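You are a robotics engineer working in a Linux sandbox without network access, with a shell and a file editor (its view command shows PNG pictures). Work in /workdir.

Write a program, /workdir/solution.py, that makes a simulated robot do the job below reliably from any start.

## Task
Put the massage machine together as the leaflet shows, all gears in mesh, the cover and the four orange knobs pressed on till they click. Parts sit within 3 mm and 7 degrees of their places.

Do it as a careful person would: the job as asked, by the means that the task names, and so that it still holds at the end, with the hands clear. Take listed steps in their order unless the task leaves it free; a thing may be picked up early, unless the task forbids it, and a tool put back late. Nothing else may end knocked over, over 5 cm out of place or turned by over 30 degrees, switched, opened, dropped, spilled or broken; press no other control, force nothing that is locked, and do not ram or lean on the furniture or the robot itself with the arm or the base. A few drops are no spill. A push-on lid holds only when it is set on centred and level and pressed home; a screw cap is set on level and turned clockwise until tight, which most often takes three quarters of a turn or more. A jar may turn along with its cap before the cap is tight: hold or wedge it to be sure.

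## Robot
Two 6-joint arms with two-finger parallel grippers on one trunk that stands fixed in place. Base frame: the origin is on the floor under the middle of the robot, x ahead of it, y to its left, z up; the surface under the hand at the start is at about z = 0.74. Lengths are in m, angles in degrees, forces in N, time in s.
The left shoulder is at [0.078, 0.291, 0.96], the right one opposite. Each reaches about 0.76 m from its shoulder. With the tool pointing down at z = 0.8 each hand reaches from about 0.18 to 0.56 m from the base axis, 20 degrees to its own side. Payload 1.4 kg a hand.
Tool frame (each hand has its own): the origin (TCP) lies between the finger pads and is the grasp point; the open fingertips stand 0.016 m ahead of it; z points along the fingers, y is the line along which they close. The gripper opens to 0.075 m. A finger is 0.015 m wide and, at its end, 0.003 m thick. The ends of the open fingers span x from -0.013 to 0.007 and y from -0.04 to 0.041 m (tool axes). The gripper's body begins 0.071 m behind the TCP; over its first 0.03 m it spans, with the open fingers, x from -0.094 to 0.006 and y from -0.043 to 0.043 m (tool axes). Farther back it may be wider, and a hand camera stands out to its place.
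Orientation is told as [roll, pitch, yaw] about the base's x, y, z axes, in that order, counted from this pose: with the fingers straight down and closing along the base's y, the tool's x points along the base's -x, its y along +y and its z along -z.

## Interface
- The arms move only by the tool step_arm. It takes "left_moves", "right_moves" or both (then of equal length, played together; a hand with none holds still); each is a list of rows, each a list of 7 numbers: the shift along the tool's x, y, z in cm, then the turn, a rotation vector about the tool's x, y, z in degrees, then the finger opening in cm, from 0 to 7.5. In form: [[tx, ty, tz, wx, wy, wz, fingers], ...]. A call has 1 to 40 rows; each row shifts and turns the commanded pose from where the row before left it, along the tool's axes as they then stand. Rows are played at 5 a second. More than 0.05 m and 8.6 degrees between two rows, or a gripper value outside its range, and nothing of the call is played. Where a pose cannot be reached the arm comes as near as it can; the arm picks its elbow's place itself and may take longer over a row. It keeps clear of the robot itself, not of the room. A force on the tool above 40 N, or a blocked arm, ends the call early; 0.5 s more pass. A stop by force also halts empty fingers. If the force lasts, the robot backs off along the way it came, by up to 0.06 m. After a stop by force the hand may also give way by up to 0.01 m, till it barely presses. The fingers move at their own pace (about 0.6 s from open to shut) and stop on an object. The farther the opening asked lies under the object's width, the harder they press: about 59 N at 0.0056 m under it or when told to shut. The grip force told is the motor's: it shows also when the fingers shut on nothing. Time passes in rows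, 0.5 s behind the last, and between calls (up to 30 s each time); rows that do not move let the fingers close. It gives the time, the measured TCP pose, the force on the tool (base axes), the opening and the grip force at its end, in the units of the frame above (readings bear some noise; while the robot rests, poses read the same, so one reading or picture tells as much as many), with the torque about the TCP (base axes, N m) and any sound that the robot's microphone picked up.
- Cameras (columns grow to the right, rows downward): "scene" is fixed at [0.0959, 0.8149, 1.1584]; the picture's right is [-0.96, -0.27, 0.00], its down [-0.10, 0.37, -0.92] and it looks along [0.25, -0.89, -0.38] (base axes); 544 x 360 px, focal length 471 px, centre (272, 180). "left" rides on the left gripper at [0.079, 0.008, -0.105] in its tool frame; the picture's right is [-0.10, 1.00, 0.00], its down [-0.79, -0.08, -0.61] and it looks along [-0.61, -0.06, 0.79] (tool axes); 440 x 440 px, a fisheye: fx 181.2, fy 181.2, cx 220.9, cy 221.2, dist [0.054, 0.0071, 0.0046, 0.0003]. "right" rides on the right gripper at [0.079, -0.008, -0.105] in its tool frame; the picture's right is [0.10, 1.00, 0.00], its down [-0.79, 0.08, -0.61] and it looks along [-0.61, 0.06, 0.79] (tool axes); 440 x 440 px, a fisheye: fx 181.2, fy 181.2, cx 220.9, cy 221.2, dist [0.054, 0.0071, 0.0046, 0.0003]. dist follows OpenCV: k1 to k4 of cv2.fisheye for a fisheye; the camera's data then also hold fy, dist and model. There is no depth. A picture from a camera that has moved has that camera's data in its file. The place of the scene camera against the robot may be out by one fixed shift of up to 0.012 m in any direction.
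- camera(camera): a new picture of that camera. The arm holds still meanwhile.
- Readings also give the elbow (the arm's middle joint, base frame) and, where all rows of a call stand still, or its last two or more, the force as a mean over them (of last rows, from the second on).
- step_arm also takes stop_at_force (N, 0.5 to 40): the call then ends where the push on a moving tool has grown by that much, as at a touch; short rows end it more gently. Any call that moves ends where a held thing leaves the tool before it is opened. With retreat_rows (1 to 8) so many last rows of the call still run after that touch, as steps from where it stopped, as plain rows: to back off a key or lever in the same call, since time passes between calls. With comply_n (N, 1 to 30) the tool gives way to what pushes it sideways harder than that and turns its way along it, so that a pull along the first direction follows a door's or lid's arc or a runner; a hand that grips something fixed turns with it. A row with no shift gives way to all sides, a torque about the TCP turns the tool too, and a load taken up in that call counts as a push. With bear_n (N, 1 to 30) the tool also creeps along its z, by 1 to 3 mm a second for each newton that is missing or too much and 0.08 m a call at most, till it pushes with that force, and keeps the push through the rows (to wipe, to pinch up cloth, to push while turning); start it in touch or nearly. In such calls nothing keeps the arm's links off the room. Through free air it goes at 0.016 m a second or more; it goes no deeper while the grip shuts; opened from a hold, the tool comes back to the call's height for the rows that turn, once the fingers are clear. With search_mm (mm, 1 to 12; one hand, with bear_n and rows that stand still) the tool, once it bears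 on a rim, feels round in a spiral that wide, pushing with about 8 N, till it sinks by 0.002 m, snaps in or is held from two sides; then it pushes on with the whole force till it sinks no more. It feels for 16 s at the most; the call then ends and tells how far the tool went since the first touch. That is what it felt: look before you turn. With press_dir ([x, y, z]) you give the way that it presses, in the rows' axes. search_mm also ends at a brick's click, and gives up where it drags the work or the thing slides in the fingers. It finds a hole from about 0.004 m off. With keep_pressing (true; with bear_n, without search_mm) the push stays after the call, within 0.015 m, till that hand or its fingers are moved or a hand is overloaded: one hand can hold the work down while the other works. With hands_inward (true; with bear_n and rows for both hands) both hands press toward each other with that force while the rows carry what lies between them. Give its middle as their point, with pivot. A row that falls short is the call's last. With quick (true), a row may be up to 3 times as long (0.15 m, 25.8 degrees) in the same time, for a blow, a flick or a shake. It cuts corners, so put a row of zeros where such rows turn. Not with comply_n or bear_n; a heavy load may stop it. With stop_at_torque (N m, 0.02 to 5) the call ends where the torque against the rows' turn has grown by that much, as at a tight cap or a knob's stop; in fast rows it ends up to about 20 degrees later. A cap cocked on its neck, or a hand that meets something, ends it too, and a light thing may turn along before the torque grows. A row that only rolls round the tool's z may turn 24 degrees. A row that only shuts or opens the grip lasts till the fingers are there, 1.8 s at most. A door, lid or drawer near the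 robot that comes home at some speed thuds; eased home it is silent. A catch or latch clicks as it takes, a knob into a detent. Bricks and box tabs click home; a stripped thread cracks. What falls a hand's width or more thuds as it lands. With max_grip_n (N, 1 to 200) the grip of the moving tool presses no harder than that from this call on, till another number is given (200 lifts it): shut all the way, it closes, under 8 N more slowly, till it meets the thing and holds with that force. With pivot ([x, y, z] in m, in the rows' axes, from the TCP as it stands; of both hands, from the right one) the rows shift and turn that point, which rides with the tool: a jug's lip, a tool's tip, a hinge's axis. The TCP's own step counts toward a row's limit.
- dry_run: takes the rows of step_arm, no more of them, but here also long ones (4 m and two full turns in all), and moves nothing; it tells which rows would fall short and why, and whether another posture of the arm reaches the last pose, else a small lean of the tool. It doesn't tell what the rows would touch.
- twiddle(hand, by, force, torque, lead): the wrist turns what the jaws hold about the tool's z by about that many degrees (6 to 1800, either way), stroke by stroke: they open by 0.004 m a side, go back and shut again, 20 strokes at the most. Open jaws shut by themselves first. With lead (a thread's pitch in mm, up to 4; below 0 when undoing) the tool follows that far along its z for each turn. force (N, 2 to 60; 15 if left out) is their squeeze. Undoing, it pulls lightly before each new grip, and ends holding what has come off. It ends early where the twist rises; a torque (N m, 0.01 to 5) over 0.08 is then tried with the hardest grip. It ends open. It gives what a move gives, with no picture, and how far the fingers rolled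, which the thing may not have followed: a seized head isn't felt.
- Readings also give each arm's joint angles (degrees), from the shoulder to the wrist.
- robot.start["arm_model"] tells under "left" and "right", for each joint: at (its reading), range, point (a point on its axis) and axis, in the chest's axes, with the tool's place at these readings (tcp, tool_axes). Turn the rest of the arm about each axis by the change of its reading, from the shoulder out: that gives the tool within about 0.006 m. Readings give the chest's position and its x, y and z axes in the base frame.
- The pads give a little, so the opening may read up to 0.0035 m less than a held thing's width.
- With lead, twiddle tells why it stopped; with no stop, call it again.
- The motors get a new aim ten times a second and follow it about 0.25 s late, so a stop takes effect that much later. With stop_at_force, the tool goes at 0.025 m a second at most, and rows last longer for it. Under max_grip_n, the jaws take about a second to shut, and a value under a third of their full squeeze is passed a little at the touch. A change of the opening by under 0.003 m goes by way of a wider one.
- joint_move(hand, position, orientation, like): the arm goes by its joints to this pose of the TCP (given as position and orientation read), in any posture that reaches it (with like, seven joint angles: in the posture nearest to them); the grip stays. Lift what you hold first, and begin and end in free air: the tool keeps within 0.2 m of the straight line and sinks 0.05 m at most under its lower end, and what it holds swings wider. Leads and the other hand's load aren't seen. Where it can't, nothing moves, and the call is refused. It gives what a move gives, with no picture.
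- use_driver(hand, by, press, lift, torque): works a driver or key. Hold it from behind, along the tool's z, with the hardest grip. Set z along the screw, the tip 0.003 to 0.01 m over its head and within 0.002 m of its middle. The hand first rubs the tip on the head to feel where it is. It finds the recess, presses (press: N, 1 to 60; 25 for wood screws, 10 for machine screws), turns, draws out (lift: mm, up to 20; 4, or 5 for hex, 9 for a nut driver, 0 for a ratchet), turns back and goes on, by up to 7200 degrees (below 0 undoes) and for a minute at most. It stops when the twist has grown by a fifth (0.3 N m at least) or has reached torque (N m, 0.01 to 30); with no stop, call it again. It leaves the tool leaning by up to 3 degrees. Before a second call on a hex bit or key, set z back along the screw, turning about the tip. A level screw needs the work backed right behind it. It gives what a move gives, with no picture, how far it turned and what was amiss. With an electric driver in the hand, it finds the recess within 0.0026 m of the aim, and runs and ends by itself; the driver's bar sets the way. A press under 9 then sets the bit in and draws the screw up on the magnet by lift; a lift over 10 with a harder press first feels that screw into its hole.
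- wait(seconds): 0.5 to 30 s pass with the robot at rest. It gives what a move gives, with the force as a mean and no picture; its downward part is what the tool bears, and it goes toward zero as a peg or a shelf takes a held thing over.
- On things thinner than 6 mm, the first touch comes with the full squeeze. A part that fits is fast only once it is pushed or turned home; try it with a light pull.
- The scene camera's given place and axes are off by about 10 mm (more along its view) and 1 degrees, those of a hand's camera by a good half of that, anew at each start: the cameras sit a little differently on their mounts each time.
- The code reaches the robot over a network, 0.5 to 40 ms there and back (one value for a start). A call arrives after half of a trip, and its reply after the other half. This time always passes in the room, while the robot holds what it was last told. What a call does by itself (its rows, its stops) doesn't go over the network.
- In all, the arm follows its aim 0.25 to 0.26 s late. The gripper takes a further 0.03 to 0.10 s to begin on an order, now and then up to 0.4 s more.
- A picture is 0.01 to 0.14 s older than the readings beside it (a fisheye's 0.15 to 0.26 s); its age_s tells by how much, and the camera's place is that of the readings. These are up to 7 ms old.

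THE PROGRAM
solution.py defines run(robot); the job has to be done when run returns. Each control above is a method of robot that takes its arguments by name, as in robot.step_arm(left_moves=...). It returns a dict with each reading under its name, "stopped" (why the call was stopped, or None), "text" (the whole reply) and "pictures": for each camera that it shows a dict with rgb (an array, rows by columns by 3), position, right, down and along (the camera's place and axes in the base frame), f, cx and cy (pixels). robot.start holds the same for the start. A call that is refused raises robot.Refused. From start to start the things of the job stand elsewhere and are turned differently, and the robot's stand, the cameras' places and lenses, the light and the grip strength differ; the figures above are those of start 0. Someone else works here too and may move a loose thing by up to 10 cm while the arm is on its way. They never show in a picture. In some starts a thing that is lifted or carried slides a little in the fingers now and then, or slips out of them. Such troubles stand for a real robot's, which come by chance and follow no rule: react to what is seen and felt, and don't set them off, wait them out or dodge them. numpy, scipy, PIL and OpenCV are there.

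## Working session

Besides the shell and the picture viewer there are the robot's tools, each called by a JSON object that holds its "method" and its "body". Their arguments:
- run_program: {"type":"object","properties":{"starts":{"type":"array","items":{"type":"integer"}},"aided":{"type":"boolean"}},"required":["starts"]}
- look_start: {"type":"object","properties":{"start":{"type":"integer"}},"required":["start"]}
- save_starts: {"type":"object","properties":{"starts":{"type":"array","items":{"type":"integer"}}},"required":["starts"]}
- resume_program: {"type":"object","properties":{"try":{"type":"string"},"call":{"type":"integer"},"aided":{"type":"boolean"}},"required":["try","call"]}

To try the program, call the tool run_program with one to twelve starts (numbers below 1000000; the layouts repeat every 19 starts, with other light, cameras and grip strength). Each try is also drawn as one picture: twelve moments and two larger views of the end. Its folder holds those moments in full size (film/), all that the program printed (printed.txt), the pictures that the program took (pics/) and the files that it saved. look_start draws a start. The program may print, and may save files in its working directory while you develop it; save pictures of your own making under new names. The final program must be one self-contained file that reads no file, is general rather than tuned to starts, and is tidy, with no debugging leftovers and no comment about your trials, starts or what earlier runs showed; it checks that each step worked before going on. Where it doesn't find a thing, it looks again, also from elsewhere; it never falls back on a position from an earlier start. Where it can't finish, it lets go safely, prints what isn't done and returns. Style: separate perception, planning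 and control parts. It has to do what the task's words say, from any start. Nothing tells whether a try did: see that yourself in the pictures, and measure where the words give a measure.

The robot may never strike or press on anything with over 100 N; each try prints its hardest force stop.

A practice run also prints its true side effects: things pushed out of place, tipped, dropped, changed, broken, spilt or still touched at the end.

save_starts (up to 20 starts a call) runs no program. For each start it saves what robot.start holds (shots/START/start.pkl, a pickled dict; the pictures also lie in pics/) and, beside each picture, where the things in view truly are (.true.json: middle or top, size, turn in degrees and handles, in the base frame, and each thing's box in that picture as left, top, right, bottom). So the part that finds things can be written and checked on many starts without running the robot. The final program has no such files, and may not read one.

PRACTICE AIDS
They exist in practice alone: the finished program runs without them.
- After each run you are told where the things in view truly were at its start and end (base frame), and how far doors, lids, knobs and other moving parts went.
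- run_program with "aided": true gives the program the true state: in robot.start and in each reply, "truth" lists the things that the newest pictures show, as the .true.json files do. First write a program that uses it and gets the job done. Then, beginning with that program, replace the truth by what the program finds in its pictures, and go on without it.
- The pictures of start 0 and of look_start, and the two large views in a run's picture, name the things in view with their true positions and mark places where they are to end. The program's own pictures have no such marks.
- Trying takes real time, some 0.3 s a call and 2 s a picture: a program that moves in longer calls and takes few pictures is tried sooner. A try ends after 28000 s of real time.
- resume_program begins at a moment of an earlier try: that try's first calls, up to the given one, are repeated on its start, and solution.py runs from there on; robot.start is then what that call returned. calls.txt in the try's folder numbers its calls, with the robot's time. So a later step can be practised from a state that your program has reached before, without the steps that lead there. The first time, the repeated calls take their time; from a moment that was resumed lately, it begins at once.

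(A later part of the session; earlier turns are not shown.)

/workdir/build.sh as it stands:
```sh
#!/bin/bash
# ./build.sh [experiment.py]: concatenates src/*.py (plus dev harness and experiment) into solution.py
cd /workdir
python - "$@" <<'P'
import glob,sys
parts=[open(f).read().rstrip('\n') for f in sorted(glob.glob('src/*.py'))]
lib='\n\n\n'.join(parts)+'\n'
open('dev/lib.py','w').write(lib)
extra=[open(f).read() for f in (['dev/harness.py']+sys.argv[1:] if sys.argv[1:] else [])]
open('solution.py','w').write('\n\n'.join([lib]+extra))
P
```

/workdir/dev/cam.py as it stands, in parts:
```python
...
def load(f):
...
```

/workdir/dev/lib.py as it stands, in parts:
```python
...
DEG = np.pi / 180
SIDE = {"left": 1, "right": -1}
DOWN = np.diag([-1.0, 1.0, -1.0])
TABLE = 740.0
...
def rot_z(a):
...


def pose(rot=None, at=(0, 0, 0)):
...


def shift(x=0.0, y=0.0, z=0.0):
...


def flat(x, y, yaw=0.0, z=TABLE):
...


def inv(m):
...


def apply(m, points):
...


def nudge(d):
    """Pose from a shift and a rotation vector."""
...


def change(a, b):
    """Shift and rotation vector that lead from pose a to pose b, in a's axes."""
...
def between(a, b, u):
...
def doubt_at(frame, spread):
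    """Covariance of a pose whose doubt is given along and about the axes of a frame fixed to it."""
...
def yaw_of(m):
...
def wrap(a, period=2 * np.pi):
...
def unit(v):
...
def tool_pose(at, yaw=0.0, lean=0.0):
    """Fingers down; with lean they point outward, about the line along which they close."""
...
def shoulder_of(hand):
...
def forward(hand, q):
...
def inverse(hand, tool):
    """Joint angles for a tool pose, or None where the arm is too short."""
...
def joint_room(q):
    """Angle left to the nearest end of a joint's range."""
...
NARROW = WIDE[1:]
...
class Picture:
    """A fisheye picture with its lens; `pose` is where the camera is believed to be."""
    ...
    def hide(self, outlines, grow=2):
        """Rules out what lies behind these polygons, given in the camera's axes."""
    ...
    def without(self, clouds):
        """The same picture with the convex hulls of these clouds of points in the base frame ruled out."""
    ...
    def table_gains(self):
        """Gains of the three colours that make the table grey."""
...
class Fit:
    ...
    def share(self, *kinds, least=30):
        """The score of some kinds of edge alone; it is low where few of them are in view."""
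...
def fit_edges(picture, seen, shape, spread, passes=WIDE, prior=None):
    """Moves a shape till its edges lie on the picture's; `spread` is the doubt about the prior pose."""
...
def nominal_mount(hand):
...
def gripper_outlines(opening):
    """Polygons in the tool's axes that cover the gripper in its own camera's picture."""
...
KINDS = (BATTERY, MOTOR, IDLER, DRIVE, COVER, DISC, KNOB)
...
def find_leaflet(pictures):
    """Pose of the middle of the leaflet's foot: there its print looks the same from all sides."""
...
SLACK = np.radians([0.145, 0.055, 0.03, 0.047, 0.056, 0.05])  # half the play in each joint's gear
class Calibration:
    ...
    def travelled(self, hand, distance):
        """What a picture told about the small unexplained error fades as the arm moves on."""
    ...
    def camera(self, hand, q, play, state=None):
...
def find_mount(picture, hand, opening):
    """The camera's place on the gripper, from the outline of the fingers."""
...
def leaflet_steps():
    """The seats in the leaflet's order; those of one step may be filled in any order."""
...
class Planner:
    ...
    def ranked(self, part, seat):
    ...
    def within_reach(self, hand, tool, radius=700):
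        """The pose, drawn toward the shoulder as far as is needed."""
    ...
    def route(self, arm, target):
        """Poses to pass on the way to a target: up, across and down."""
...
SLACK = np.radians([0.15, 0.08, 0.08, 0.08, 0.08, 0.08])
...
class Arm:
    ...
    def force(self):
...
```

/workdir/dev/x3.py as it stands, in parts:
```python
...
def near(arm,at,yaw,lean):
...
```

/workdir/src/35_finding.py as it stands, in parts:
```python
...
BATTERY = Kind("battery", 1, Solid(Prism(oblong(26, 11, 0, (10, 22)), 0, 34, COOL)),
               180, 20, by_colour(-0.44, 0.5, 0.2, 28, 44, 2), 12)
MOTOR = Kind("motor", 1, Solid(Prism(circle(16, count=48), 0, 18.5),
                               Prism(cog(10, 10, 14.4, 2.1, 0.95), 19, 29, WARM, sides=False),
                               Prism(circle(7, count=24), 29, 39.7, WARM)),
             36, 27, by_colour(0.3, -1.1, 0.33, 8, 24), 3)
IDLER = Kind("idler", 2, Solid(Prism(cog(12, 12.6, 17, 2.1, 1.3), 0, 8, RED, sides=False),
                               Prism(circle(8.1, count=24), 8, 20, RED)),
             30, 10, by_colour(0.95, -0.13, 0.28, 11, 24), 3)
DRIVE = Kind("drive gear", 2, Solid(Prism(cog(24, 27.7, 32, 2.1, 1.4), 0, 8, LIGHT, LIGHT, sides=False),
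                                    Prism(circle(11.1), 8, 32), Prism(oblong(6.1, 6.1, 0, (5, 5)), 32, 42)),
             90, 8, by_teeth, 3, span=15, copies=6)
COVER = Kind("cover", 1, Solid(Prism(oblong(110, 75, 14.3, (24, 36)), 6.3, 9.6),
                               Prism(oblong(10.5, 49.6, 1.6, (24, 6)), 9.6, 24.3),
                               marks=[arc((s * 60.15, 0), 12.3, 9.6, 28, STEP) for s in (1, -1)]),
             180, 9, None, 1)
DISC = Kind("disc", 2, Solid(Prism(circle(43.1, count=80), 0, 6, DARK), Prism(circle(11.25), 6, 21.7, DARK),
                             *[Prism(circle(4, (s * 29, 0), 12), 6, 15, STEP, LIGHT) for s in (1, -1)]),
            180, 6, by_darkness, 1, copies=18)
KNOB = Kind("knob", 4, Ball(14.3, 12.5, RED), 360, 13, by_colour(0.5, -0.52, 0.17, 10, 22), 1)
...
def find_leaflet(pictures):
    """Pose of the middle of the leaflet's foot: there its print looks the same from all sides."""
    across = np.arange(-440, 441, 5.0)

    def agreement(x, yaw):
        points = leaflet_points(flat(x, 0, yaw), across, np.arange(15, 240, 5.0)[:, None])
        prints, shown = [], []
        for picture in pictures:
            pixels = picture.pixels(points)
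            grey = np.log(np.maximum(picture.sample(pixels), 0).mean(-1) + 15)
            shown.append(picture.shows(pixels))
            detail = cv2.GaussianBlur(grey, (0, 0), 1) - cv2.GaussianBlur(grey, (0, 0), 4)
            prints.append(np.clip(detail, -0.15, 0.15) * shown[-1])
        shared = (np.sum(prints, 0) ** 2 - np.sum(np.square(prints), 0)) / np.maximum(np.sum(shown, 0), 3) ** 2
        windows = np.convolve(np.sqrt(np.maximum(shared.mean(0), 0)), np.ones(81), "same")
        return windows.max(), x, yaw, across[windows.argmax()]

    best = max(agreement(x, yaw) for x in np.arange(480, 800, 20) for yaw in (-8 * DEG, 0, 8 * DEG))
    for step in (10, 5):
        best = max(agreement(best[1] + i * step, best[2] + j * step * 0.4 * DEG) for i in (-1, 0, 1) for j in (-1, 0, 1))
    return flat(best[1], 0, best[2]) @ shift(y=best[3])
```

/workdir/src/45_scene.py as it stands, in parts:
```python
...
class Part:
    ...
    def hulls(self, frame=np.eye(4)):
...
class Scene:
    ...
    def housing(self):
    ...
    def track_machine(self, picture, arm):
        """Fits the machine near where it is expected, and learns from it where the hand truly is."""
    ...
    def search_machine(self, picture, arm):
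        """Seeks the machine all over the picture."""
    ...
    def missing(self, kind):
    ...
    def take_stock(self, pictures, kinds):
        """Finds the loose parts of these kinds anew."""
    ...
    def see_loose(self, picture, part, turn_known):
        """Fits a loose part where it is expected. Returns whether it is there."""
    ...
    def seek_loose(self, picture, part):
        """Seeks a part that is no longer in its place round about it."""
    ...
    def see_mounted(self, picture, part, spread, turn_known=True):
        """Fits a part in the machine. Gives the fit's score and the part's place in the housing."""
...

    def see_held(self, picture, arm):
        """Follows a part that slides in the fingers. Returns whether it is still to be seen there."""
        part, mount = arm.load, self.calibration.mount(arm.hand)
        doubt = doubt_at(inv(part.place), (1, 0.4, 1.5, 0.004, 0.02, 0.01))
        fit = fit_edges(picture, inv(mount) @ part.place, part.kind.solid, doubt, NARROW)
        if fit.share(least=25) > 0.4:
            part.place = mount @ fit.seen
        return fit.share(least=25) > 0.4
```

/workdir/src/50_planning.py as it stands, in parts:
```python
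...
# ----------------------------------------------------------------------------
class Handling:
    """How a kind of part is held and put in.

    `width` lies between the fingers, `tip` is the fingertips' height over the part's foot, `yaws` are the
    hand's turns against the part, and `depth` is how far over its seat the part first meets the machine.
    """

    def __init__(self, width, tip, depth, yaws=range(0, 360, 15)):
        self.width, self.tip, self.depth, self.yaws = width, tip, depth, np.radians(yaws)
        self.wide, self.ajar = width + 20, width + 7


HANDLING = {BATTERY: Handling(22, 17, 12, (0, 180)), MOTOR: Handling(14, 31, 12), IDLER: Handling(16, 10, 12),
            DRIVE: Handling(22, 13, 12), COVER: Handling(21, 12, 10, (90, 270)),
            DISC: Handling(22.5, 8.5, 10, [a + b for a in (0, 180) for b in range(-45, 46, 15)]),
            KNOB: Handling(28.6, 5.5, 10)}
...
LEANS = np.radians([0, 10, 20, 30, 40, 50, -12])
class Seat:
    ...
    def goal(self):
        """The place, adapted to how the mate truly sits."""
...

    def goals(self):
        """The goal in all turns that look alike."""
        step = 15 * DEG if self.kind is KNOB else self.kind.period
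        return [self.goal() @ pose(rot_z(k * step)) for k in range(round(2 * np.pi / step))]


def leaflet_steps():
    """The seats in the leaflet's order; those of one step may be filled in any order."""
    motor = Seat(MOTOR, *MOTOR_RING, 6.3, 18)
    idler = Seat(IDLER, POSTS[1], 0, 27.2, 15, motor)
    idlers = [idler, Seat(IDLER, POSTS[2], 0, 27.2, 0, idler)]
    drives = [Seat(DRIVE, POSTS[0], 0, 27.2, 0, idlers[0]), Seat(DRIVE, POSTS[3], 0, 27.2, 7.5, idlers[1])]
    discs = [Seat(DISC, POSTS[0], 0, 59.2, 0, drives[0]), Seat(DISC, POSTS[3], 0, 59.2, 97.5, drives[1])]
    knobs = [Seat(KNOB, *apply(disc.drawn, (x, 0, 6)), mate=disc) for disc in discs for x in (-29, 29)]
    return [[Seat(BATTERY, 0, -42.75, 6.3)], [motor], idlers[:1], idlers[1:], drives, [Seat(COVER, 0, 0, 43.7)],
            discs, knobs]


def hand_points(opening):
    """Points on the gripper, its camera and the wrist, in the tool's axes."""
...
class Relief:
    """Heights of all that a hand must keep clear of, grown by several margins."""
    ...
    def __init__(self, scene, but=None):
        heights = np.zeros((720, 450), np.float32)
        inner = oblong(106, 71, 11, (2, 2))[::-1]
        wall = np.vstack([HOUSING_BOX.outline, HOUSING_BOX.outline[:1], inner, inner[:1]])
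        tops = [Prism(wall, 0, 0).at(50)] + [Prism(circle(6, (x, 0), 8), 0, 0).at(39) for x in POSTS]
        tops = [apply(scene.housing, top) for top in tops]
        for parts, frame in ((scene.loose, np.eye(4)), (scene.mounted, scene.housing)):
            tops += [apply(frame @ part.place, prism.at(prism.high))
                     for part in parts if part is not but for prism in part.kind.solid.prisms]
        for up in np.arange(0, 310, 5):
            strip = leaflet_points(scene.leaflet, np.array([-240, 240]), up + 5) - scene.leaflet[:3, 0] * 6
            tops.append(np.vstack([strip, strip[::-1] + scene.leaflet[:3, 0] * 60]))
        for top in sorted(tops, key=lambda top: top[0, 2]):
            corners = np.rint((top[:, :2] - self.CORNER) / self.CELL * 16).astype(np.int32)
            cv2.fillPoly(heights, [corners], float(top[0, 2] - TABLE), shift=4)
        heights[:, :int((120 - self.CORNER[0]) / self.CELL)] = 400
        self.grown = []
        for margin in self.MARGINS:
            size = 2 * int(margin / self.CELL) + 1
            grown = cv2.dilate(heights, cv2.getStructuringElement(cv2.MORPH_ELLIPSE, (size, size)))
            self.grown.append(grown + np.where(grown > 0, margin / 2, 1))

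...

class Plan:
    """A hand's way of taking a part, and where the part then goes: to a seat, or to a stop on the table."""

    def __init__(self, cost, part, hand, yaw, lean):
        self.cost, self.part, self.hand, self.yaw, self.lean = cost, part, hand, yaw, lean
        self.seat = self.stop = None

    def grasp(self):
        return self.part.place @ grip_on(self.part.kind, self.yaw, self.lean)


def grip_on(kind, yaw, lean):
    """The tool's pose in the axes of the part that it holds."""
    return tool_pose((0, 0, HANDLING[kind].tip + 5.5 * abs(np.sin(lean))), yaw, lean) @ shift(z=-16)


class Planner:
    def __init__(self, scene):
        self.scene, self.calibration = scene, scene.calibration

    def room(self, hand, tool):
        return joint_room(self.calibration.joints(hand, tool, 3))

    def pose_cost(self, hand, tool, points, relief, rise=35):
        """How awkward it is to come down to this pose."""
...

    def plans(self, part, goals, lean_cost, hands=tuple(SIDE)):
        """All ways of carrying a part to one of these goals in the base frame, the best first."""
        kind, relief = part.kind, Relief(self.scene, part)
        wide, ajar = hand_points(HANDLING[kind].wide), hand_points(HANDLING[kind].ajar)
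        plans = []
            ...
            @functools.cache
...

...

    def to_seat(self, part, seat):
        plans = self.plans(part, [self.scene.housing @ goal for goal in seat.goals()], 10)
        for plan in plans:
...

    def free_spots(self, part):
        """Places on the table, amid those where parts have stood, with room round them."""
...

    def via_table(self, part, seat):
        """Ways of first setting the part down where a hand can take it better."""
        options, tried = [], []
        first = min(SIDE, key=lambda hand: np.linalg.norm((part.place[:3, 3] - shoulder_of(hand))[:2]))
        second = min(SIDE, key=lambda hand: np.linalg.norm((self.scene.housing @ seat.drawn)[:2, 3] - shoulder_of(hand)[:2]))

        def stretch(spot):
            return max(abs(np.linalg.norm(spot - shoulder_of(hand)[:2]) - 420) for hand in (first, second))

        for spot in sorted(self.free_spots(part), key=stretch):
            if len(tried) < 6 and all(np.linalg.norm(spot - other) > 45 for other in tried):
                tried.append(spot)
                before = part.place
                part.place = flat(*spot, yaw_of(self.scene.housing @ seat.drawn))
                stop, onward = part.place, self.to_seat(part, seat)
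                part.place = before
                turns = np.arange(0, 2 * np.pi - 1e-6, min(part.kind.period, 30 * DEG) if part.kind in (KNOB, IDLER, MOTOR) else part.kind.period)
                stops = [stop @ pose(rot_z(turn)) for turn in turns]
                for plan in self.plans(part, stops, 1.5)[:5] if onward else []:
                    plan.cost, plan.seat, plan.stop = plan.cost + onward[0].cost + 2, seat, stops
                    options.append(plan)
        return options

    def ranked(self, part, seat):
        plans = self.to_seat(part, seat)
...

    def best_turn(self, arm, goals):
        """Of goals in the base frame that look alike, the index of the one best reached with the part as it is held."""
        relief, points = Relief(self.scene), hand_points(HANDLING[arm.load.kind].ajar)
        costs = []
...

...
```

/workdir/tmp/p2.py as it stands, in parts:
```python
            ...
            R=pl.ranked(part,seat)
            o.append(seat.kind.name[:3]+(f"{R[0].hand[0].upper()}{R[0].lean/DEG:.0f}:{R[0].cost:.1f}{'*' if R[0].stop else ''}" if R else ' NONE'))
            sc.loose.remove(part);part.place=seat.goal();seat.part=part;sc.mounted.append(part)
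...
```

```bash
cd /workdir; python - <<'E'
import re
s=open('src/50_planning.py').read()
a=s.index('class Handling:');b=s.index('TEETH =')
s=s[:a]+'''class Grip:
    """A way to hold a kind of part.

    `width` lies between the fingers, `tip` is the fingertips' height over the part's foot,
    and `yaws` are the hand's turns against the part.
    """

    def __init__(self, width, tip, yaws=range(0, 360, 15)):
        self.width, self.tip, self.yaws = width, tip, np.radians(yaws)
        self.wide, self.ajar = min(width + 20, 75), width + 7

    def tool(self, yaw, lean):
        """The tool's pose in the part's axes."""
        return tool_pose((0, 0, self.tip + 5.5 * abs(np.sin(lean))), yaw, lean) @ shift(z=-16)


GRIPS = {BATTERY: [Grip(22, 17, (0, 180)), Grip(52, 17, (90, 270))], MOTOR: [Grip(14, 31)], IDLER: [Grip(16, 10)],
         DRIVE: [Grip(22, 13)], COVER: [Grip(21, 12, (90, 270))], KNOB: [Grip(28.6, 5.5)],
         DISC: [Grip(22.5, 8.5, [a + b for a in (0, 180) for b in range(-45, 46, 15)])]}
DEPTH = {BATTERY: 12, MOTOR: 12, IDLER: 12, DRIVE: 12, COVER: 7, DISC: 10, KNOB: 9}  # from first touch to home
'''+s[b:]
s=s.replace("np.array([-240, 240])","np.array([-220, 220])")
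a=s.index('class Plan:');b=s.index('class Planner:')
s=s[:a]+'''class Plan:
    """A hand's way of taking a part to a seat, or first to one of some `stops` on the table."""

    def __init__(self, cost, part, hand, grip, yaw, lean):
        self.cost, self.part, self.hand, self.grip, self.lean = cost, part, hand, grip, lean
        self.heading = yaw_of(part.place) + yaw
        self.seat = self.stops = None

    def grasp(self):
        """The tool's pose for the part's latest place, with the heading kept as far as the grip allows."""
        yaw = self.heading - yaw_of(self.part.place)
        nearest = min(self.grip.yaws, key=lambda allowed: abs(wrap(allowed - yaw)))
        return self.part.place @ self.grip.tool(nearest, self.lean)


'''+s[b:]
a=s.index('    def plans(self');b=s.index('    def to_seat')
s=s[:a]+'''    def plans(self, part, goals, lean_cost):
        """All ways of carrying a part to one of these goals in the base frame, the best first."""
        relief, plans = Relief(self.scene, part), []
        unturned = flat(*goals[0][:2, 3], 0, goals[0][2, 3])
        for grip, hand, lean in itertools.product(GRIPS[part.kind], SIDE, LEANS):
            wide, ajar = hand_points(grip.wide), hand_points(grip.ajar)

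            @functools.cache
            def put_cost(step):
                return self.pose_cost(hand, unturned @ grip.tool(step * 5 * DEG, lean), ajar, relief)

            for yaw in grip.yaws:
                cost = self.pose_cost(hand, part.place @ grip.tool(yaw, lean), wide, relief)
                if cost < np.inf:
                    cost += min(put_cost(round(wrap(yaw_of(goal) + yaw) / (5 * DEG))) for goal in goals)
                    plans.append(Plan(cost + lean_cost * lean ** 2 + (lean < 0), part, hand, grip, yaw, lean))
        return sorted((plan for plan in plans if plan.cost < np.inf), key=lambda plan: plan.cost)

'''+s[b:]
a=s.index('    def via_table');b=s.index('    def ranked')
s=s[:a]+'''    def via_table(self, part, seat):
        """Ways of first setting the part down where a hand can take it better."""
        ends = part.place[:3, 3], (self.scene.housing @ seat.drawn)[:3, 3]
        shoulders = [min(map(shoulder_of, SIDE), key=lambda s: np.linalg.norm(s - end))[:2] for end in ends]

        def stretch(spot):
            return max(abs(np.linalg.norm(spot - shoulder) - 420) for shoulder in shoulders)

        options, tried, place = [], [], part.place
        for spot in sorted(self.free_spots(part), key=stretch):
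            if len(tried) == 6 or any(np.linalg.norm(spot - other) < 45 for other in tried):
                continue
            tried.append(spot)
            for turn in np.arange(0, part.kind.period, 45 * DEG)[:1 if part.kind is KNOB else 4]:
                part.place = stop = flat(*spot, yaw_of(self.scene.housing @ seat.drawn) + turn)
                onward = self.to_seat(part, seat)
                part.place = place
                for plan in self.plans(part, alike(part.kind, stop), 1.5)[:5] if onward else []:
                    plan.cost, plan.seat, plan.stops = plan.cost + onward[0].cost + 2, seat, alike(part.kind, stop)
                    options.append(plan)
        return options

'''+s[b:]
a=s.index('    def goals(self)');b=s.index('def leaflet_steps')
s=s[:a].rstrip()+'''


def alike(kind, place):
    """The place in all turns in which a part looks the same."""
    step = 15 * DEG if kind is KNOB else kind.period
    return [place @ pose(rot_z(k * step)) for k in range(round(2 * np.pi / step))]


'''+s[b:]
s=s.replace("plans = self.plans(part, [self.scene.housing @ goal for goal in seat.goals()], 10)","plans = self.plans(part, alike(part.kind, self.scene.housing @ seat.goal()), 10)")
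s=s.replace('''    def best_turn(self, arm, goals):''','''    def best_turn(self, arm, grip, goals):''').replace("hand_points(HANDLING[arm.load.kind].ajar)","hand_points(grip.ajar)")
open('src/50_planning.py','w').write(s)
s=open('src/35_finding.py').read()
s=s.replace("shift(y=best[3])","shift(y=best[3] + 10)")
open('src/35_finding.py','w').write(s)
E
export OMP_NUM_THREADS=1 OPENBLAS_NUM_THREADS=1; ./build.sh; sed -i "s/R\[0\].stop /R[0].stops /; s/{R\[0\].lean\/DEG:.0f}:/{R[0].lean\/DEG:.0f}{'w' if R[0].grip.width>50 else ''}:/" tmp/p2.py; (python tmp/p2.py 0 1 2 3 4 5 6 7 8 9 > tmp/o1 2>&1 & python tmp/p2.py 10 11 12 13 14 15 16 17 18 > tmp/o2 2>&1; wait); cat tmp/o1 tmp/o2
```

```text
0 batR0w:0.0 motR10:0.3 idlL0:1.0 idlR50:4.1* driL0:0.3 driL20:2.2 covR10:0.3 disL0:1.0 disL0:1.0 knoL0:0.3 knoL0:0.3 knoL0:0.6 knoR0:0.4 9
1 batR30w:3.7 motL10:0.3 idlL20:2.2 idlR30:3.7 driL20:1.5 driR30:3.7 covR20:1.2 disL0:1.1 disL20:2.2 knoL0:0.3 knoL10:0.6 knoR10:0.9 knoL20:6.4 7
2 batR20w:1.5 motL30:3.6 idlL20:2.2 idlR30:3.7 driL20:2.2 driR40:3.7* covR10:0.3 disL10:1.4 disL30:3.7 knoL10:0.6 knoR10:1.2 knoR10:0.6 knoR20:1.8 9
3 batR0w:0.3 motL0:0.0 idlL0:1.0 idlR10:1.3 driL0:0.3 driR0:0.3 covR0:0.0 disL0:1.0 disL0:1.0 knoL0:0.3 knoL0:0.6 knoL0:0.6 knoL0:0.6 8
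4 batR30:3.3* motR20:1.5 idlL0:1.0 idlR20:2.2 driL0:1.0 driL30:3.7 covR10:0.3 disL0:1.0 disL10:1.3 knoL0:0.3 knoL0:0.3 knoL10:0.6 knoL10:1.2 8
5 batR20w:1.5 motL0:0.2 idlL0:1.0 idlR0:1.0 driL0:1.0 driR0:1.0 covR0:0.0 disL0:1.0 disL0:1.0 knoL0:0.3 knoL0:0.3 knoL0:0.6 knoR0:0.6 7
6 batL50w:6.7* motL30:3.0 idlL10:2.0 idlR20:2.2 driL30:3.0 driR30:3.5 covR10:0.3 disL0:1.1 disL20:2.9 knoL0:0.5 knoL10:0.7 knoR0:1.8 knoR30:3.0 6
7 batR30:4.7* motL40:2.7* idlR20:2.7 idlL0:3.0* driL40:4.8* driR50:5.1* covR0:0.0 disR0:1.0 disR20:2.2 knoR0:0.3 knoR0:0.3 knoR10:0.6 knoR0:0.5 19
8 batR0w:0.3 motR0:0.2 idlL0:1.0 idlR0:1.0 driL0:0.3 driR0:1.0 covR0:0.0 disL0:1.0 disR0:1.0 knoL0:0.3 knoR0:0.5 knoR0:1.3 knoR0:1.3 9
9 batR40:3.3* motR20:1.5 idlR20:2.2 idlR40:7.6* driL40:4.2* driR40:6.3* covR10:0.3 disL30:3.7 disL50:4.7* knoR20:1.5 knoR0:1.5 knoR10:0.6 knoL20:3.2* 28
10 batR0w:0.4 motL30:3.0 idlL0:1.0 idlR0:1.0 driL20:1.5 driR30:3.0 covR10:0.3 disL0:1.0 disL20:2.2 knoL0:0.3 knoL0:0.5 knoR0:1.3 knoL20:1.7 7
11 bat NONE motR30:3.3 idlL20:2.2 idlR20:2.9 driL30:3.7 driR30:4.6 covR10:0.3 disL10:1.3 disR20:2.2 knoL10:0.6 knoR10:1.1 knoR0:1.3 knoR30:3.0 8
12 batR0w:0.6 motL30:3.0 idlR0:1.0 idlL20:2.2 driL0:0.3 driR30:3.3* covR0:0.0 disL0:1.0 disL10:1.3 knoL0:0.3 knoL0:0.3 knoL0:0.5 knoR0:0.3 11
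13 batR0w:0.0 motL0:0.0 idlR0:1.0 idlR20:2.2 driL10:0.6 driR0:1.0 covR0:0.0 disL0:1.0 disL0:1.3 knoL0:0.3 knoL0:0.3 knoL0:0.3 knoR0:0.8 8
14 batR20w:1.5 motL10:0.3 idlL30:3.7 idlR30:3.7 driL20:1.5 driL30:3.1 covR20:1.2 disL0:1.0 disL0:1.0 knoL0:0.3 knoL0:0.3 knoR10:0.6 knoR10:0.9 7
15 batR0w:1.1 motR30:3.0 idlL20:2.2 idlR30:3.9 driR20:2.2 driL30:3.7 covR10:0.3 disL10:2.0 disL30:3.7 knoL10:0.8 knoR10:0.8 knoR10:0.9 knoR20:1.8 6
16 batR10w:0.6 motL10:0.3 idlL0:1.0 idlR20:3.1 driR20:2.8 driR50:4.1* covR10:0.3 disL0:1.0 disL0:1.3 knoL0:0.3 knoL0:0.6 knoL10:0.9 knoR10:0.9 10
17 batR30:4.2* motL40:3.3* idlL30:3.7 idlR30:3.7 driR30:3.0 driL40:5.9* covR10:0.3 disR10:1.3 disL0:3.0* knoR10:0.7 knoR0:0.3 knoR10:0.6 knoR30:3.0 19
18 batR20w:1.5 motL20:1.2 idlL0:1.0 idlR0:1.0 driR0:0.3 driL0:0.3 covR0:0.0 disR10:1.3 disL0:1.0 knoR0:0.5 knoR0:0.6 knoL0:0.3 knoL0:1.3 9
```

```bash
cd /workdir; cat > src/60_control.py <<'E'
# ----------------------------------------------------------------------------
# Control: moving the soft arms to true poses
# ----------------------------------------------------------------------------
LAG = np.radians([0.22, 0.75, 0.45, 0.55, 0.58, 0.42])  # how far each joint stops short of its command
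KICK_DEAD = np.radians([0.45, 1.1, 0.5, 0.5, 0.6, 0.4])  # a short kick moves a joint only beyond this ...
KICK_GAIN = np.array([0.37, 0.7, 0.55, 0.38, 0.47, 0.4])  # ... and then by this share
KICK_SCATTER = np.radians([0.1, 0.15, 0.2, 0.08, 0.08, 0.08])


class Trouble(Exception):
    """A step did not go as planned."""


class Arm:
    def __init__(self, rig, hand):
        self.rig, self.hand, self.calibration = rig, hand, rig.calibration
        self.aim, self.adrift = self.reading(), False
        self.q, self.play = inverse(hand, self.aim), np.zeros(6)
        self.asked_opening, self.load = 75.0, None
        first = Picture(rig.reply["pictures"][hand])
        self.calibration.mounts[hand] = find_mount(first, hand, self.opening)[0]
        first.hide([apply(inv(self.calibration.mount(hand)), o) for o in gripper_outlines(self.opening)])
        self.gains, self.told_mounts = first.table_gains(), []

    def _value(self, name):
        return self.rig.reply[f"{self.hand}_{name}"]

    def reading(self):
        turn = Rotation.from_euler("xyz", self._value("orientation"), degrees=True).as_matrix()
        return pose(turn @ DOWN, np.array(self._value("position")) * 1000)

    @property
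    def opening(self):
        return self._value("grip_width") * 1000

    @property
    def tool(self):
        return self.calibration.tool(self.hand, self.q, self.play)

    @property
    def aimed(self):
        return inverse(self.hand, self.aim)

    def update(self, reading):
        q = inverse(self.hand, reading)
        if q is None:
            return
        way = np.linalg.norm(change(forward(self.hand, self.q), reading) * (1, 1, 1, 150, 150, 150))
        if way > 0.6:
            self.calibration.travelled(self.hand, way)
            self.play = np.clip(self.play + (q - self.q) / SLACK, -1, 1)
        self.q = q

    def picture(self):
        picture = Picture(self.rig.call("camera", camera=self.hand)["pictures"][self.hand], self.gains)
        self.told_mounts.append(change(nominal_mount(self.hand), inv(self.reading()) @ picture.told))
        self.update(picture.told @ inv(nominal_mount(self.hand) @ nudge(np.mean(self.told_mounts, 0))))
        picture.pose = self.calibration.camera(self.hand, self.q, self.play)
        picture.hide([apply(inv(self.calibration.mount(self.hand)), o) for o in gripper_outlines(self.opening)])
        return picture

    def joints(self, tool):
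        q = self.calibration.joints(self.hand, tool)
        if joint_room(q) < 0:
            raise Trouble(f"the {self.hand} hand cannot reach there")
        return q

    def step(self, path, **options):
        """Plays joint poses, one a row, and gives the reply."""
        rows = []
        for q in path:
            target = forward(self.hand, q)
            step = change(self.aim, target)
            rows.append([*(step[:3] / 10).tolist(), *np.degrees(step[3:]).tolist(), self.asked_opening / 10])
            self.aim = target
        reply = self.rig.call("step_arm", **{f"{self.hand}_moves": rows}, **options)
        if reply["stopped"] or "out of reach" in reply["text"] or "bear_n" in options:
            self.aim, self.adrift = self.reading(), True
        return reply

    def run(self, path, **options):
        for first in range(0, len(path), 40):
            reply = self.step(path[first:first + 40], **options)
            if reply["stopped"] or "out of reach" in reply["text"]:
                raise Trouble(f"the {self.hand} hand was stopped: {reply['stopped'] or 'out of reach'}")

    def anchor(self):
        """After a touch, sets the command to a known pose again."""
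        if self.adrift:
            self.aim, self.adrift = self.reading(), False
            self.rig.call("joint_move", hand=self.hand, position=self._value("position"),
                          orientation=self._value("orientation"), like=self._value("joint angles"))

    def spaced(self, stations, step):
        """Rows along straight lines in joint space, easing in and out."""
        stations = [self.aimed] + list(stations)
        dense = np.vstack([np.linspace(a, b, 8, endpoint=False) for a, b in zip(stations, stations[1:])]
                          + [stations[-1]])
        tools = [forward(self.hand, q) for q in dense]
        moves = np.array([change(a, b) for a, b in zip(tools, tools[1:])])
        rows = np.r_[0, np.cumsum(np.maximum(np.linalg.norm(moves[:, :3], axis=1) / step,
                                             np.linalg.norm(moves[:, 3:], axis=1) / (7.5 * DEG)) + 1e-9)]
        count = int(np.ceil(rows[-1])) + (rows[-1] > 1)
        pace = np.ones(count)
        pace[[0, -1]] = 0.5
        marks = np.cumsum(pace) / pace.sum() * rows[-1]
        return list(np.stack([np.interp(marks, rows, column) for column in dense.T], 1))

    def move(self, *tools, step=40.0):
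        """Goes through these poses, aiming beyond each by the joints' lag."""
        stations, last, lag = [], self.q, np.zeros(6)
        for tool in tools:
            q = self.joints(tool)
            stations.append(q + LAG * np.tanh((q - last) / (0.25 * DEG)))
            last = q
        path = self.spaced(stations, step)
        self.run(path + path[-1:])

    def straight(self, tool, step=20.0):
        self.move(*[between(self.tool, tool, u) for u in (1 / 3, 2 / 3, 1)], step=step)

    def trim(self, tool, tolerance, rounds=4):
        """Kicks the joints that help most, till the fingertips or the load's foot lie within the tolerance."""
        point = self.load.place if self.load else shift(z=16)
        weights = np.array([1, 1, 0.4, 45, 45, 35])
        level = pose(at=(tool @ point)[:3, 3])
        point = inv(tool) @ level

        def miss(q):
            return change(level, self.calibration.tool(self.hand, q, self.play) @ point) * weights

        for _ in range(rounds):
            error = miss(self.q)
            if np.linalg.norm(error) < tolerance:
                return
            slope = np.array([miss(self.q + 1e-4 * axis) - error for axis in np.eye(6)]).T / 1e-4
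            scatter = np.linalg.norm(slope, axis=0) * KICK_SCATTER
            damping = np.diag(0.25 * np.linalg.norm(slope, axis=0))
            best, wanted = np.linalg.norm(error) ** 2, np.zeros(6)
            for used in itertools.product((0, 1), repeat=6):
                turns = -np.linalg.lstsq(slope * used, error, rcond=None)[0]
                cost = np.sum((error + slope @ turns) ** 2 + (scatter * used) ** 2 + (damping @ turns) ** 2)
                if cost < best:
                    best, wanted = cost, turns * used
            if not wanted.any():
                return
            way = np.sign(wanted)
            wanted = np.clip(wanted + SLACK * (way - self.play) * np.abs(way), -1.2 * DEG, 1.2 * DEG)
            self.run([self.q + wanted / KICK_GAIN + way * KICK_DEAD] + [self.q + wanted] * 2)

    def grip(self, opening, **options):
        self.asked_opening = float(np.clip(opening, 0, 75))
        self.run([self.aimed] * 2, **options)

    def bear(self, force, rows=8, **options):
        """Presses straight down with a force. Gives the reply."""
        lower = self.joints(shift(z=-5) @ self.calibration.tool(self.hand, self.q))
        down = unit(change(forward(self.hand, self.q), forward(self.hand, lower))[:3])
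        return self.step([self.aimed] * rows, bear_n=force, press_dir=down.tolist(), **options)


class Rig:
    """The robot with its latest readings."""

    def __init__(self, robot, calibration):
        self.robot, self.reply, self.calibration = robot, robot.start, calibration
        self.arms = {hand: Arm(self, hand) for hand in SIDE}

    def call(self, name, **arguments):
        try:
            reply = getattr(self.robot, name)(**arguments)
        except self.robot.Refused as refusal:
            raise Trouble(f"{name} was refused: {refusal}") from refusal
        if "left_position" in reply:
            self.reply = reply
            for arm in self.arms.values():
                arm.update(arm.reading())
        return reply
E
cat > src/70_job.py <<'E'
# ----------------------------------------------------------------------------
# The job: look round, then fetch, put in and check one part after the other
# ----------------------------------------------------------------------------
SURVEY = ((40, 50, 930, 20, 0), (-20, 170, 890, -25, 0), (60, 330, 900, -20, 15), (130, 170, 890, 15, 25),
          (110, 0, 880, 35, 20), (10, -40, 860, -30, 5))  # ahead of and beside the machine, height, yaw, lean


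class Job:
    def __init__(self, robot):
        self.scene = Scene()
        self.planner = Planner(self.scene)
        self.rig = Rig(robot, self.scene.calibration)
        self.steps = leaflet_steps()
        self.parked = set()

    def look(self, arm, search=False):
        """Takes a picture and learns from the machine in it. Gives the picture and whether the machine was seen."""
        picture = arm.picture()
        clear = picture.without(arm.load.hulls(arm.tool)) if arm.load else picture
        seen = self.scene.track_machine(clear, arm) or (search and self.scene.search_machine(clear, arm))
        picture.pose = self.scene.calibration.camera(arm.hand, arm.q, arm.play)
        return picture, seen

    def travel(self, arm, target):
        for other in self.rig.arms.values():
            if other is not arm:
                self.park(other)
        self.parked.discard(arm.hand)
        arm.move(*(self.planner.route(arm, target) if self.scene.leaflet is not None else [target]))

    def park(self, arm):
        if arm.hand not in self.parked:
            target = tool_pose((250, 400 * SIDE[arm.hand], 950))
            arm.move(*(self.planner.route(arm, target) if self.scene.leaflet is not None else [target]))
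            self.parked.add(arm.hand)

    def survey(self):
        scene, views = self.scene, []
        for arm in self.rig.arms.values():
            views.append((self.look(arm, search=True)[0], arm.hand, arm.q, arm.play))
        for hand, arm in self.rig.arms.items():
            for ahead, beside, z, yaw, lean in SURVEY:
                at = scene.housing[:3, 3] + (ahead, SIDE[hand] * beside, z - TABLE)
                azimuth = np.arctan2(*(at - shoulder_of(hand))[1::-1])
                self.travel(arm, self.planner.within_reach(hand, tool_pose(at, azimuth + SIDE[hand] * yaw * DEG, lean * DEG)))
                views.append((self.look(arm, search=True)[0], hand, arm.q, arm.play))
        if not scene.machine_found:
            raise Trouble("the housing was not found")
        for picture, *posture in views:
            picture.pose = scene.calibration.camera(*posture)
        pictures = [view[0] for view in views]
        scene.leaflet = find_leaflet(pictures)
        scene.take_stock(pictures, KINDS)

    def choose(self, seats):
        parts = [part for part in self.scene.loose if part.kind is seats[0].kind]
        if not parts:
            raise Trouble(f"no {seats[0].kind.name} was found")
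        plans = [plan for part in parts for plan in self.planner.ranked(part, seats[0])[:1]]
        if not plans:
            raise Trouble(f"the {seats[0].kind.name} is out of reach")
        return min(plans, key=lambda plan: plan.cost)

    def approach(self, seats):
        """Brings a hand over a part whose place has just been seen. Gives the plan."""
        for _ in range(4):
            plan = self.choose(seats)
            arm, part, before = self.rig.arms[plan.hand], plan.part, plan.part.place
            arm.asked_opening = plan.grip.wide
            self.travel(arm, self.planner.within_reach(arm.hand, shift(z=part.kind.solid.height + 25) @ plan.grasp()))
            picture, _ = self.look(arm)
            if self.scene.see_loose(picture, part, False):
                if np.linalg.norm((part.place - before)[:2, 3]) < 15:
                    return plan
            elif not self.scene.seek_loose(picture, part):
                raise Trouble(f"the {part.kind.name} is gone")
        raise Trouble("no steady view")

    def pick(self, plan):
        arm, part, scene = self.rig.arms[plan.hand], plan.part, self.scene
        arm.straight(shift(z=12) @ plan.grasp())
        picture, _ = self.look(arm)
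        if not scene.see_loose(picture, part, part.kind is not DRIVE):
            raise Trouble(f"the {part.kind.name} is not between the fingers")
        arm.straight(plan.grasp())
        arm.trim(plan.grasp(), 1.5)
        arm.grip(0)
        if abs(arm.opening + 1 - plan.grip.width) > 3:
            raise Trouble(f"the {part.kind.name} was not gripped")
        scene.loose.remove(part)
        part.place, arm.load = inv(arm.tool) @ part.place, part
        scene.see_gripped(arm.picture(), arm)
        arm.straight(shift(z=30) @ arm.tool)

    def let_go(self, arm, opening):
        part, arm.load = arm.load, None
        part.place = arm.tool @ part.place
        arm.grip(opening)
        arm.straight(shift(z=part.kind.solid.height + 10) @ arm.tool)
        arm.anchor()
        return part

    def set_down(self, plan):
        arm = self.rig.arms[plan.hand]
        index = self.planner.best_turn(arm, plan.grip, plan.stops)
        stop = plan.stops[index or 0] @ inv(arm.load.place)
        self.travel(arm, shift(z=8) @ stop)
        arm.bear(3)
        part = self.let_go(arm, plan.grip.wide)
        part.place = flat(*part.place[:2, 3], yaw_of(part.place))
        self.scene.loose.append(part)

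    def put_in(self, plan):
        arm, scene, seat = self.rig.arms[plan.hand], self.scene, plan.seat
        part, depth = arm.load, DEPTH[seat.kind]
        goals = alike(seat.kind, seat.goal())
        index = self.planner.best_turn(arm, plan.grip, [scene.housing @ goal for goal in goals])
        if index is None:
            raise Trouble(f"the {part.kind.name} cannot be put in as it is held")
        goal = self.goal = goals[index]

        def over(height):
            return scene.housing @ shift(z=height) @ goal @ inv(part.place)

        hover = max(58 - goal[2, 3], 36 if seat.kind is COVER else depth + 16)
        self.travel(arm, over(hover))
        for height in (hover, 29, depth + 4) if seat.kind is COVER else (hover, depth + 4):
            if height < hover:
                arm.straight(over(height))
            picture, seen = self.look(arm, search=height == hover)
            scene.see_held(picture, arm)
            arm.trim(over(height), 0.8 if height < hover else 2)
        self.look(arm)
        arm.bear(6)
        self.look(arm)
        if (arm.tool @ part.place)[2, 3] - TABLE - goal[2, 3] > 3:
            arm.bear(25 if seat.kind in (COVER, KNOB) else 10, search_mm=5)
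            self.look(arm)
        elif seat.kind in (COVER, KNOB):
            arm.bear(25)
        if seat.kind in (COVER, KNOB):
            arm.bear(2)
        self.let_go(arm, plan.grip.ajar)
        part.place, seat.part = goal, part
        scene.mounted.append(part)
        picture, seen = self.look(arm)
        score, place = scene.see_mounted(picture, part, (2, 2, 2, 0.01, 0.01, 0.1))
        print(part.kind.name, round(score, 2), change(goal, place) * (1, 1, 1, 57.3, 57.3, 57.3))
        if score > 0.4 and part.kind is not KNOB:
            part.place = goal @ pose(rot_z(yaw_of(inv(goal) @ place)))

    def assemble(self):
        for seats in self.steps:
            while any(seat.part is None for seat in seats):
                plan = self.approach([seat for seat in seats if seat.part is None])
                self.pick(plan)
                self.set_down(plan) if plan.stops else self.put_in(plan)


def run(robot):
    job = Job(robot)
    try:
        job.survey()
        job.assemble()
    except Trouble as trouble:
        print("Not done:", trouble)
E
python - <<'E'
s=open('src/45_scene.py').read()
s=s.replace('''    def see_held(self''','''    def see_gripped(self, picture, arm):
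        """Finds how a part that still stands on the table lies in the shut fingers."""
        part, mount = arm.load, self.calibration.mount(arm.hand)
        prior = part.place.copy()
        prior[1, 3] = 0
        level = pose(arm.tool[:3, :3].T, prior[:3, 3])
        doubt = doubt_at(inv(prior) @ level, (2, 2, 0.7, 0.01, 0.01, 0.1))
        fit = fit_edges(picture, inv(mount) @ prior, part.kind.solid, doubt, NARROW)
        part.place = mount @ fit.seen if fit.share(least=25) > 0.4 else prior
        return fit.share(least=25) > 0.4

    def see_held(self''')
open('src/45_scene.py','w').write(s)
E
cat > dev/harness.py <<'E'
import pickle, os, time, traceback, builtins
np.set_printoptions(precision=1,suppress=True,linewidth=200)
def print(*a,**k):
    with open('dev.txt','a') as f: builtins.print(*a,**k,file=f)
U=np.array([1,1,1,57.3,57.3,57.3])
class Logged:
    def __init__(s,robot): s._r=robot; s.start=robot.start; s.Refused=robot.Refused; s.log=[('start',{},robot.start)]; s.notes=[]
    def __getattr__(s,name):
        if name.startswith('__'): raise AttributeError(name)
        def f(**k):
            r=getattr(s._r,name)(**k); s.log.append((name,k,r))
            extra={a:b for a,b in r.items() if not a.startswith(('left_','right_','chest','left joints','right joints')) and a not in('text','time','pictures','truth') and b is not None}
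            if extra or 'bear_n' in k: print(f"  #{len(s.log)-1} t{r.get('time')}",name,{a:b for a,b in k.items() if 'moves' not in a and a!='press_dir'},extra)
            return r
        return f
    def note(s,**k): s.notes.append(dict(k,call=len(s.log)-1))
    def save(s): pickle.dump((s.log,s.notes),open('log.pkl','wb'))
WORD={'battery':'battery','motor':'motor','idler':'idler','drive gear':'drive','cover':'cover','disc':'disc','knob':'knob'}
def true_rel(job,kind,near):
    "true place of the part of this kind nearest to `near` (housing frame)"
    T=job.rig.reply.get('truth') or []
    H=[t for t in T if 'housing' in t['name']]
    if H: job.trueH=flat(H[0]['centre'][0]*1e3,H[0]['centre'][1]*1e3,H[0]['yaw']*DEG)
    if not T or not hasattr(job,'trueH'): return None
    C=[(apply(inv(job.trueH),np.array(t['centre'])*1e3)-(0,0,t['size'][2]*500),t) for t in T if WORD[kind.name] in t['name']]
    if not C: return None
    c,t=min(C,key=lambda c:np.linalg.norm(c[0]-near[:3,3]))
    return np.r_[c-near[:3,3],wrap(t['yaw']*DEG-yaw_of(job.trueH)-yaw_of(near),kind.period)/DEG,t['tilt']]
def wrap_method(cls,name,after=None,before=None):
    old=getattr(cls,name)
    def new(self,*a,**k):
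        if before: before(self,*a,**k)
        r=old(self,*a,**k)
        if after: after(self,r,*a,**k)
        return r
    setattr(cls,name,new)
JOB=[None]
def ncall(): return len(JOB[0].rig.robot.log)-1
def held_line(job,arm,tag):
    g=getattr(job,'goal',None)
    if arm.load is None or g is None: return
    m=inv(job.scene.housing)@arm.tool@arm.load.place
    e=np.r_[m[:3,3]-g[:3,3],change(pose(g[:3,:3]),pose(m[:3,:3]))[3:]/DEG]
    print(f'  #{ncall()} {tag} est',e,'true',true_rel(job,arm.load.kind,g) if tag[:4] in('look','held') else '','F',np.array(arm._value('wrist_force')),'w%.1f'%arm.opening)
def after_look(job,r,arm,*a,**k):
    job.rig.robot.note(kind='look',hand=arm.hand,q=arm.q,play=arm.play,pose=r[0].pose,tool=arm.tool,housing=job.scene.housing,seen=r[1],opening=arm.opening,gains=arm.gains,
        load=arm.load and (arm.load.kind.name,arm.load.place),mounted=[(p.kind.name,p.place) for p in job.scene.mounted],loose=[(p.kind.name,p.place) for p in job.scene.loose])
    held_line(job,arm,'look' if r[1] else 'look(no machine)')
wrap_method(Job,'look',after_look)
wrap_method(Scene,'see_held',lambda s,r,p,arm:held_line(JOB[0],arm,'held' if r else 'held(not seen)'))
wrap_method(Scene,'see_gripped',lambda s,r,p,arm:print(f'  #{ncall()} gripped',r,'w%.1f'%arm.opening,arm.load.place[:3,3]))
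wrap_method(Scene,'see_loose',lambda s,r,p,part,k:print(f'  #{ncall()} loose',r,part.place[:2,3],round(yaw_of(part.place)/DEG),'true-est',true_rel(JOB[0],part.kind,inv(s.housing)@part.place)))
wrap_method(Scene,'take_stock',lambda s,r,*a:print('stock',[(p.kind.name[:3],*p.place[:2,3].round().astype(int).tolist()) for p in s.loose],'housing',s.housing[:2,3],round(yaw_of(s.housing)/DEG),'missing',[k.name for k in KINDS if s.missing(k)]))
wrap_method(Arm,'trim',lambda arm,r,tool,*a,**k:print(f'  #{ncall()} trim',arm.miss0,'->',(arm.tool@shift(z=16)-tool@shift(z=16))[:3,3],change(tool,arm.tool)[3:]/DEG,'n',ncall()-arm.n0),
    lambda arm,tool,*a,**k:arm.__dict__.update(n0=ncall(),miss0=(arm.tool@shift(z=16)-tool@shift(z=16))[:3,3]))
wrap_method(Arm,'bear',lambda arm,r,*a,**k:held_line(JOB[0],arm,'bear'))
def before_pick(job,plan):
    job.goal=None
    print(f"#{ncall()} t{job.rig.reply['time']:.0f} PICK {plan.part.kind.name} {plan.hand} lean {plan.lean/DEG:.0f} heading {wrap(plan.heading)/DEG:.0f} width {plan.grip.width} cost {plan.cost:.1f}",'via table' if plan.stops else '')
wrap_method(Job,'pick',None,before_pick)
wrap_method(Job,'__init__',lambda job,r,*a:JOB.__setitem__(0,job))
_run=run
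def run(robot):
    robot=Logged(robot)
    try: _run(robot)
    except Exception: print(traceback.format_exc());builtins.print('CRASH')
    finally: robot.save()
E
echo "" > dev/none.py; ./build.sh dev/none.py; python -c "import solution"
```

```text
(no output)
```

{"method": "run_program", "body": {"starts": [3,5,13], "aided": true}}

```text
start 3: the program ran to its end; ended at 291 s after 238 calls; force stops 0; side effects: none; picture: runs/014_start3/film.png
truly, at the start (base frame, m): machine housing middle [0.312, 0.049, 0.765], turned -88.0 degrees; gear motor middle [0.435, 0.051, 0.76], turned -83.0 degrees; battery pack middle [0.544, -0.244, 0.757], turned -5.0 degrees; idler gear middle [0.474, 0.216, 0.75], turned -73.0 degrees; drive gear middle [0.463, 0.127, 0.761], turned -75.0 degrees; kneading disc middle [0.352, 0.252, 0.751], turned -90.0 degrees; idler gear middle [0.445, -0.233, 0.75], turned -77.0 degrees; drive gear middle [0.458, -0.144, 0.761], turned -114.0 degrees; kneading disc middle [0.225, 0.304, 0.751], turned -17.0 degrees; massage knob middle [0.537, 0.279, 0.753], turned -67.0 degrees; massage knob middle [0.179, 0.14, 0.753], turned 106.0 degrees; massage knob middle [0.206, 0.213, 0.753], turned 65.0 degrees; massage knob middle [0.188, -0.021, 0.753], turned 20.0 degrees; machine cover middle [0.267, -0.185, 0.752], turned 4.0 degrees; machine leaflet middle [0.642, 0.023, 0.873], turned -84.0 degrees
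truly, at the end (base frame, m): machine housing middle [0.311, 0.048, 0.765], turned -87.0 degrees; kneading disc middle [0.308, 0.109, 0.809], turned -89.0 degrees; drive gear middle [0.314, -0.012, 0.788], turned -169.0 degrees; kneading disc middle [0.225, 0.304, 0.751], turned -17.0 degrees; massage knob middle [0.537, 0.279, 0.753], turned -67.0 degrees; massage knob middle [0.179, 0.14, 0.753], turned 106.0 degrees; massage knob middle [0.206, 0.213, 0.753], turned 65.0 degrees; massage knob middle [0.188, -0.021, 0.753], turned 20.0 degrees; machine cover middle [0.311, 0.048, 0.798], turned -87.0 degrees; green plug middle [0.409, -0.624, 0.748], turned 1.0 degrees; black plug middle [0.493, -0.626, 0.748], turned 1.0 degrees; yellow plug middle [0.579, -0.624, 0.748], turned 179.0 degrees

start 5: the program ran to its end; ended at 89 s after 54 calls; force stops 0; side effects: km battery is still touched; km case is still touched; picture: runs/014_start5/film.png
truly, at the start (base frame, m): machine housing middle [0.345, 0.038, 0.765], turned -89.0 degrees; gear motor middle [0.556, 0.249, 0.76], turned 15.0 degrees; battery pack middle [0.552, -0.145, 0.757], turned -63.0 degrees; idler gear middle [0.492, 0.287, 0.75], turned -76.0 degrees; drive gear middle [0.49, 0.115, 0.761], turned -37.0 degrees; kneading disc middle [0.395, 0.309, 0.751], turned 100.0 degrees; idler gear middle [0.511, -0.235, 0.75], turned -158.0 degrees; drive gear middle [0.457, -0.121, 0.761], turned 1.0 degrees; kneading disc middle [0.264, 0.22, 0.751], turned -90.0 degrees; massage knob middle [0.22, 0.142, 0.753], turned 160.0 degrees; massage knob middle [0.262, 0.302, 0.753], turned -34.0 degrees; massage knob middle [0.231, 0.079, 0.753], turned -49.0 degrees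; massage knob middle [0.382, 0.213, 0.753], turned -113.0 degrees; machine cover middle [0.35, -0.289, 0.752], turned -2.0 degrees
truly, at the end (base frame, m): machine housing middle [0.345, 0.038, 0.765], turned -89.0 degrees; gear motor middle [0.556, 0.249, 0.76], turned 15.0 degrees; battery pack middle [0.298, 0.037, 0.769], turned -89.0 degrees; idler gear middle [0.492, 0.287, 0.75], turned -76.0 degrees; drive gear middle [0.49, 0.115, 0.761], turned -37.0 degrees; idler gear middle [0.511, -0.235, 0.75], turned -158.0 degrees; drive gear middle [0.457, -0.121, 0.761], turned 1.0 degrees; kneading disc middle [0.264, 0.22, 0.751], turned -90.0 degrees; massage knob middle [0.22, 0.142, 0.753], turned 160.0 degrees; massage knob middle [0.262, 0.302, 0.753], turned -34.0 degrees; massage knob middle [0.231, 0.079, 0.753], turned -49.0 degrees; machine cover middle [0.35, -0.289, 0.752], turned -2.0 degrees; machine leaflet middle [0.699, 0.025, 0.873], turned -93.0 degrees

start 13: the program ran to its end; ended at 80 s after 48 calls; force stops 0; side effects: none; picture: runs/014_start13/film.png
truly, at the start (base frame, m): machine housing middle [0.361, -0.01, 0.765], turned -90.0 degrees; gear motor middle [0.545, 0.192, 0.76], turned 43.0 degrees; battery pack middle [0.494, -0.338, 0.757], turned -88.0 degrees; idler gear middle [0.498, -0.071, 0.75], turned 83.0 degrees; drive gear middle [0.509, 0.093, 0.761], turned -95.0 degrees; kneading disc middle [0.42, 0.329, 0.751], turned 179.0 degrees; idler gear middle [0.595, -0.289, 0.75], turned 113.0 degrees; drive gear middle [0.508, -0.163, 0.761], turned -35.0 degrees; kneading disc middle [0.257, 0.177, 0.751], turned -89.0 degrees; massage knob middle [0.339, 0.301, 0.753], turned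 -147.0 degrees; massage knob middle [0.382, 0.15, 0.753], turned -13.0 degrees; massage knob middle [0.226, -0.018, 0.753], turned -35.0 degrees; massage knob middle [0.248, -0.086, 0.753], turned 96.0 degrees; machine cover middle [0.324, -0.217, 0.752], turned -2.0 degrees; machine leaflet middle [0.697, 0.056, 0.873], turned -89.0 degrees
truly, at the end (base frame, m): machine housing middle [0.361, -0.01, 0.765], turned -90.0 degrees; gear motor middle [0.545, 0.192, 0.76], turned 43.0 degrees; battery pack middle [0.321, -0.01, 0.766], turned -90.0 degrees; idler gear middle [0.498, -0.071, 0.75], turned 83.0 degrees; drive gear middle [0.509, 0.093, 0.761], turned -95.0 degrees; kneading disc middle [0.42, 0.329, 0.751], turned 179.0 degrees; idler gear middle [0.595, -0.289, 0.75], turned 113.0 degrees; drive gear middle [0.508, -0.163, 0.761], turned -35.0 degrees; kneading disc middle [0.257, 0.177, 0.751], turned -89.0 degrees; massage knob middle [0.339, 0.301, 0.753], turned -147.0 degrees; massage knob middle [0.382, 0.15, 0.753], turned -13.0 degrees; massage knob middle [0.226, -0.018, 0.753], turned -35.0 degrees; massage knob middle [0.248, -0.086, 0.753], turned 96.0 degrees; machine cover middle [0.324, -0.217, 0.752], turned -2.0 degrees; machine leaflet middle [0.697, 0.056, 0.873], turned -89.0 degrees
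```

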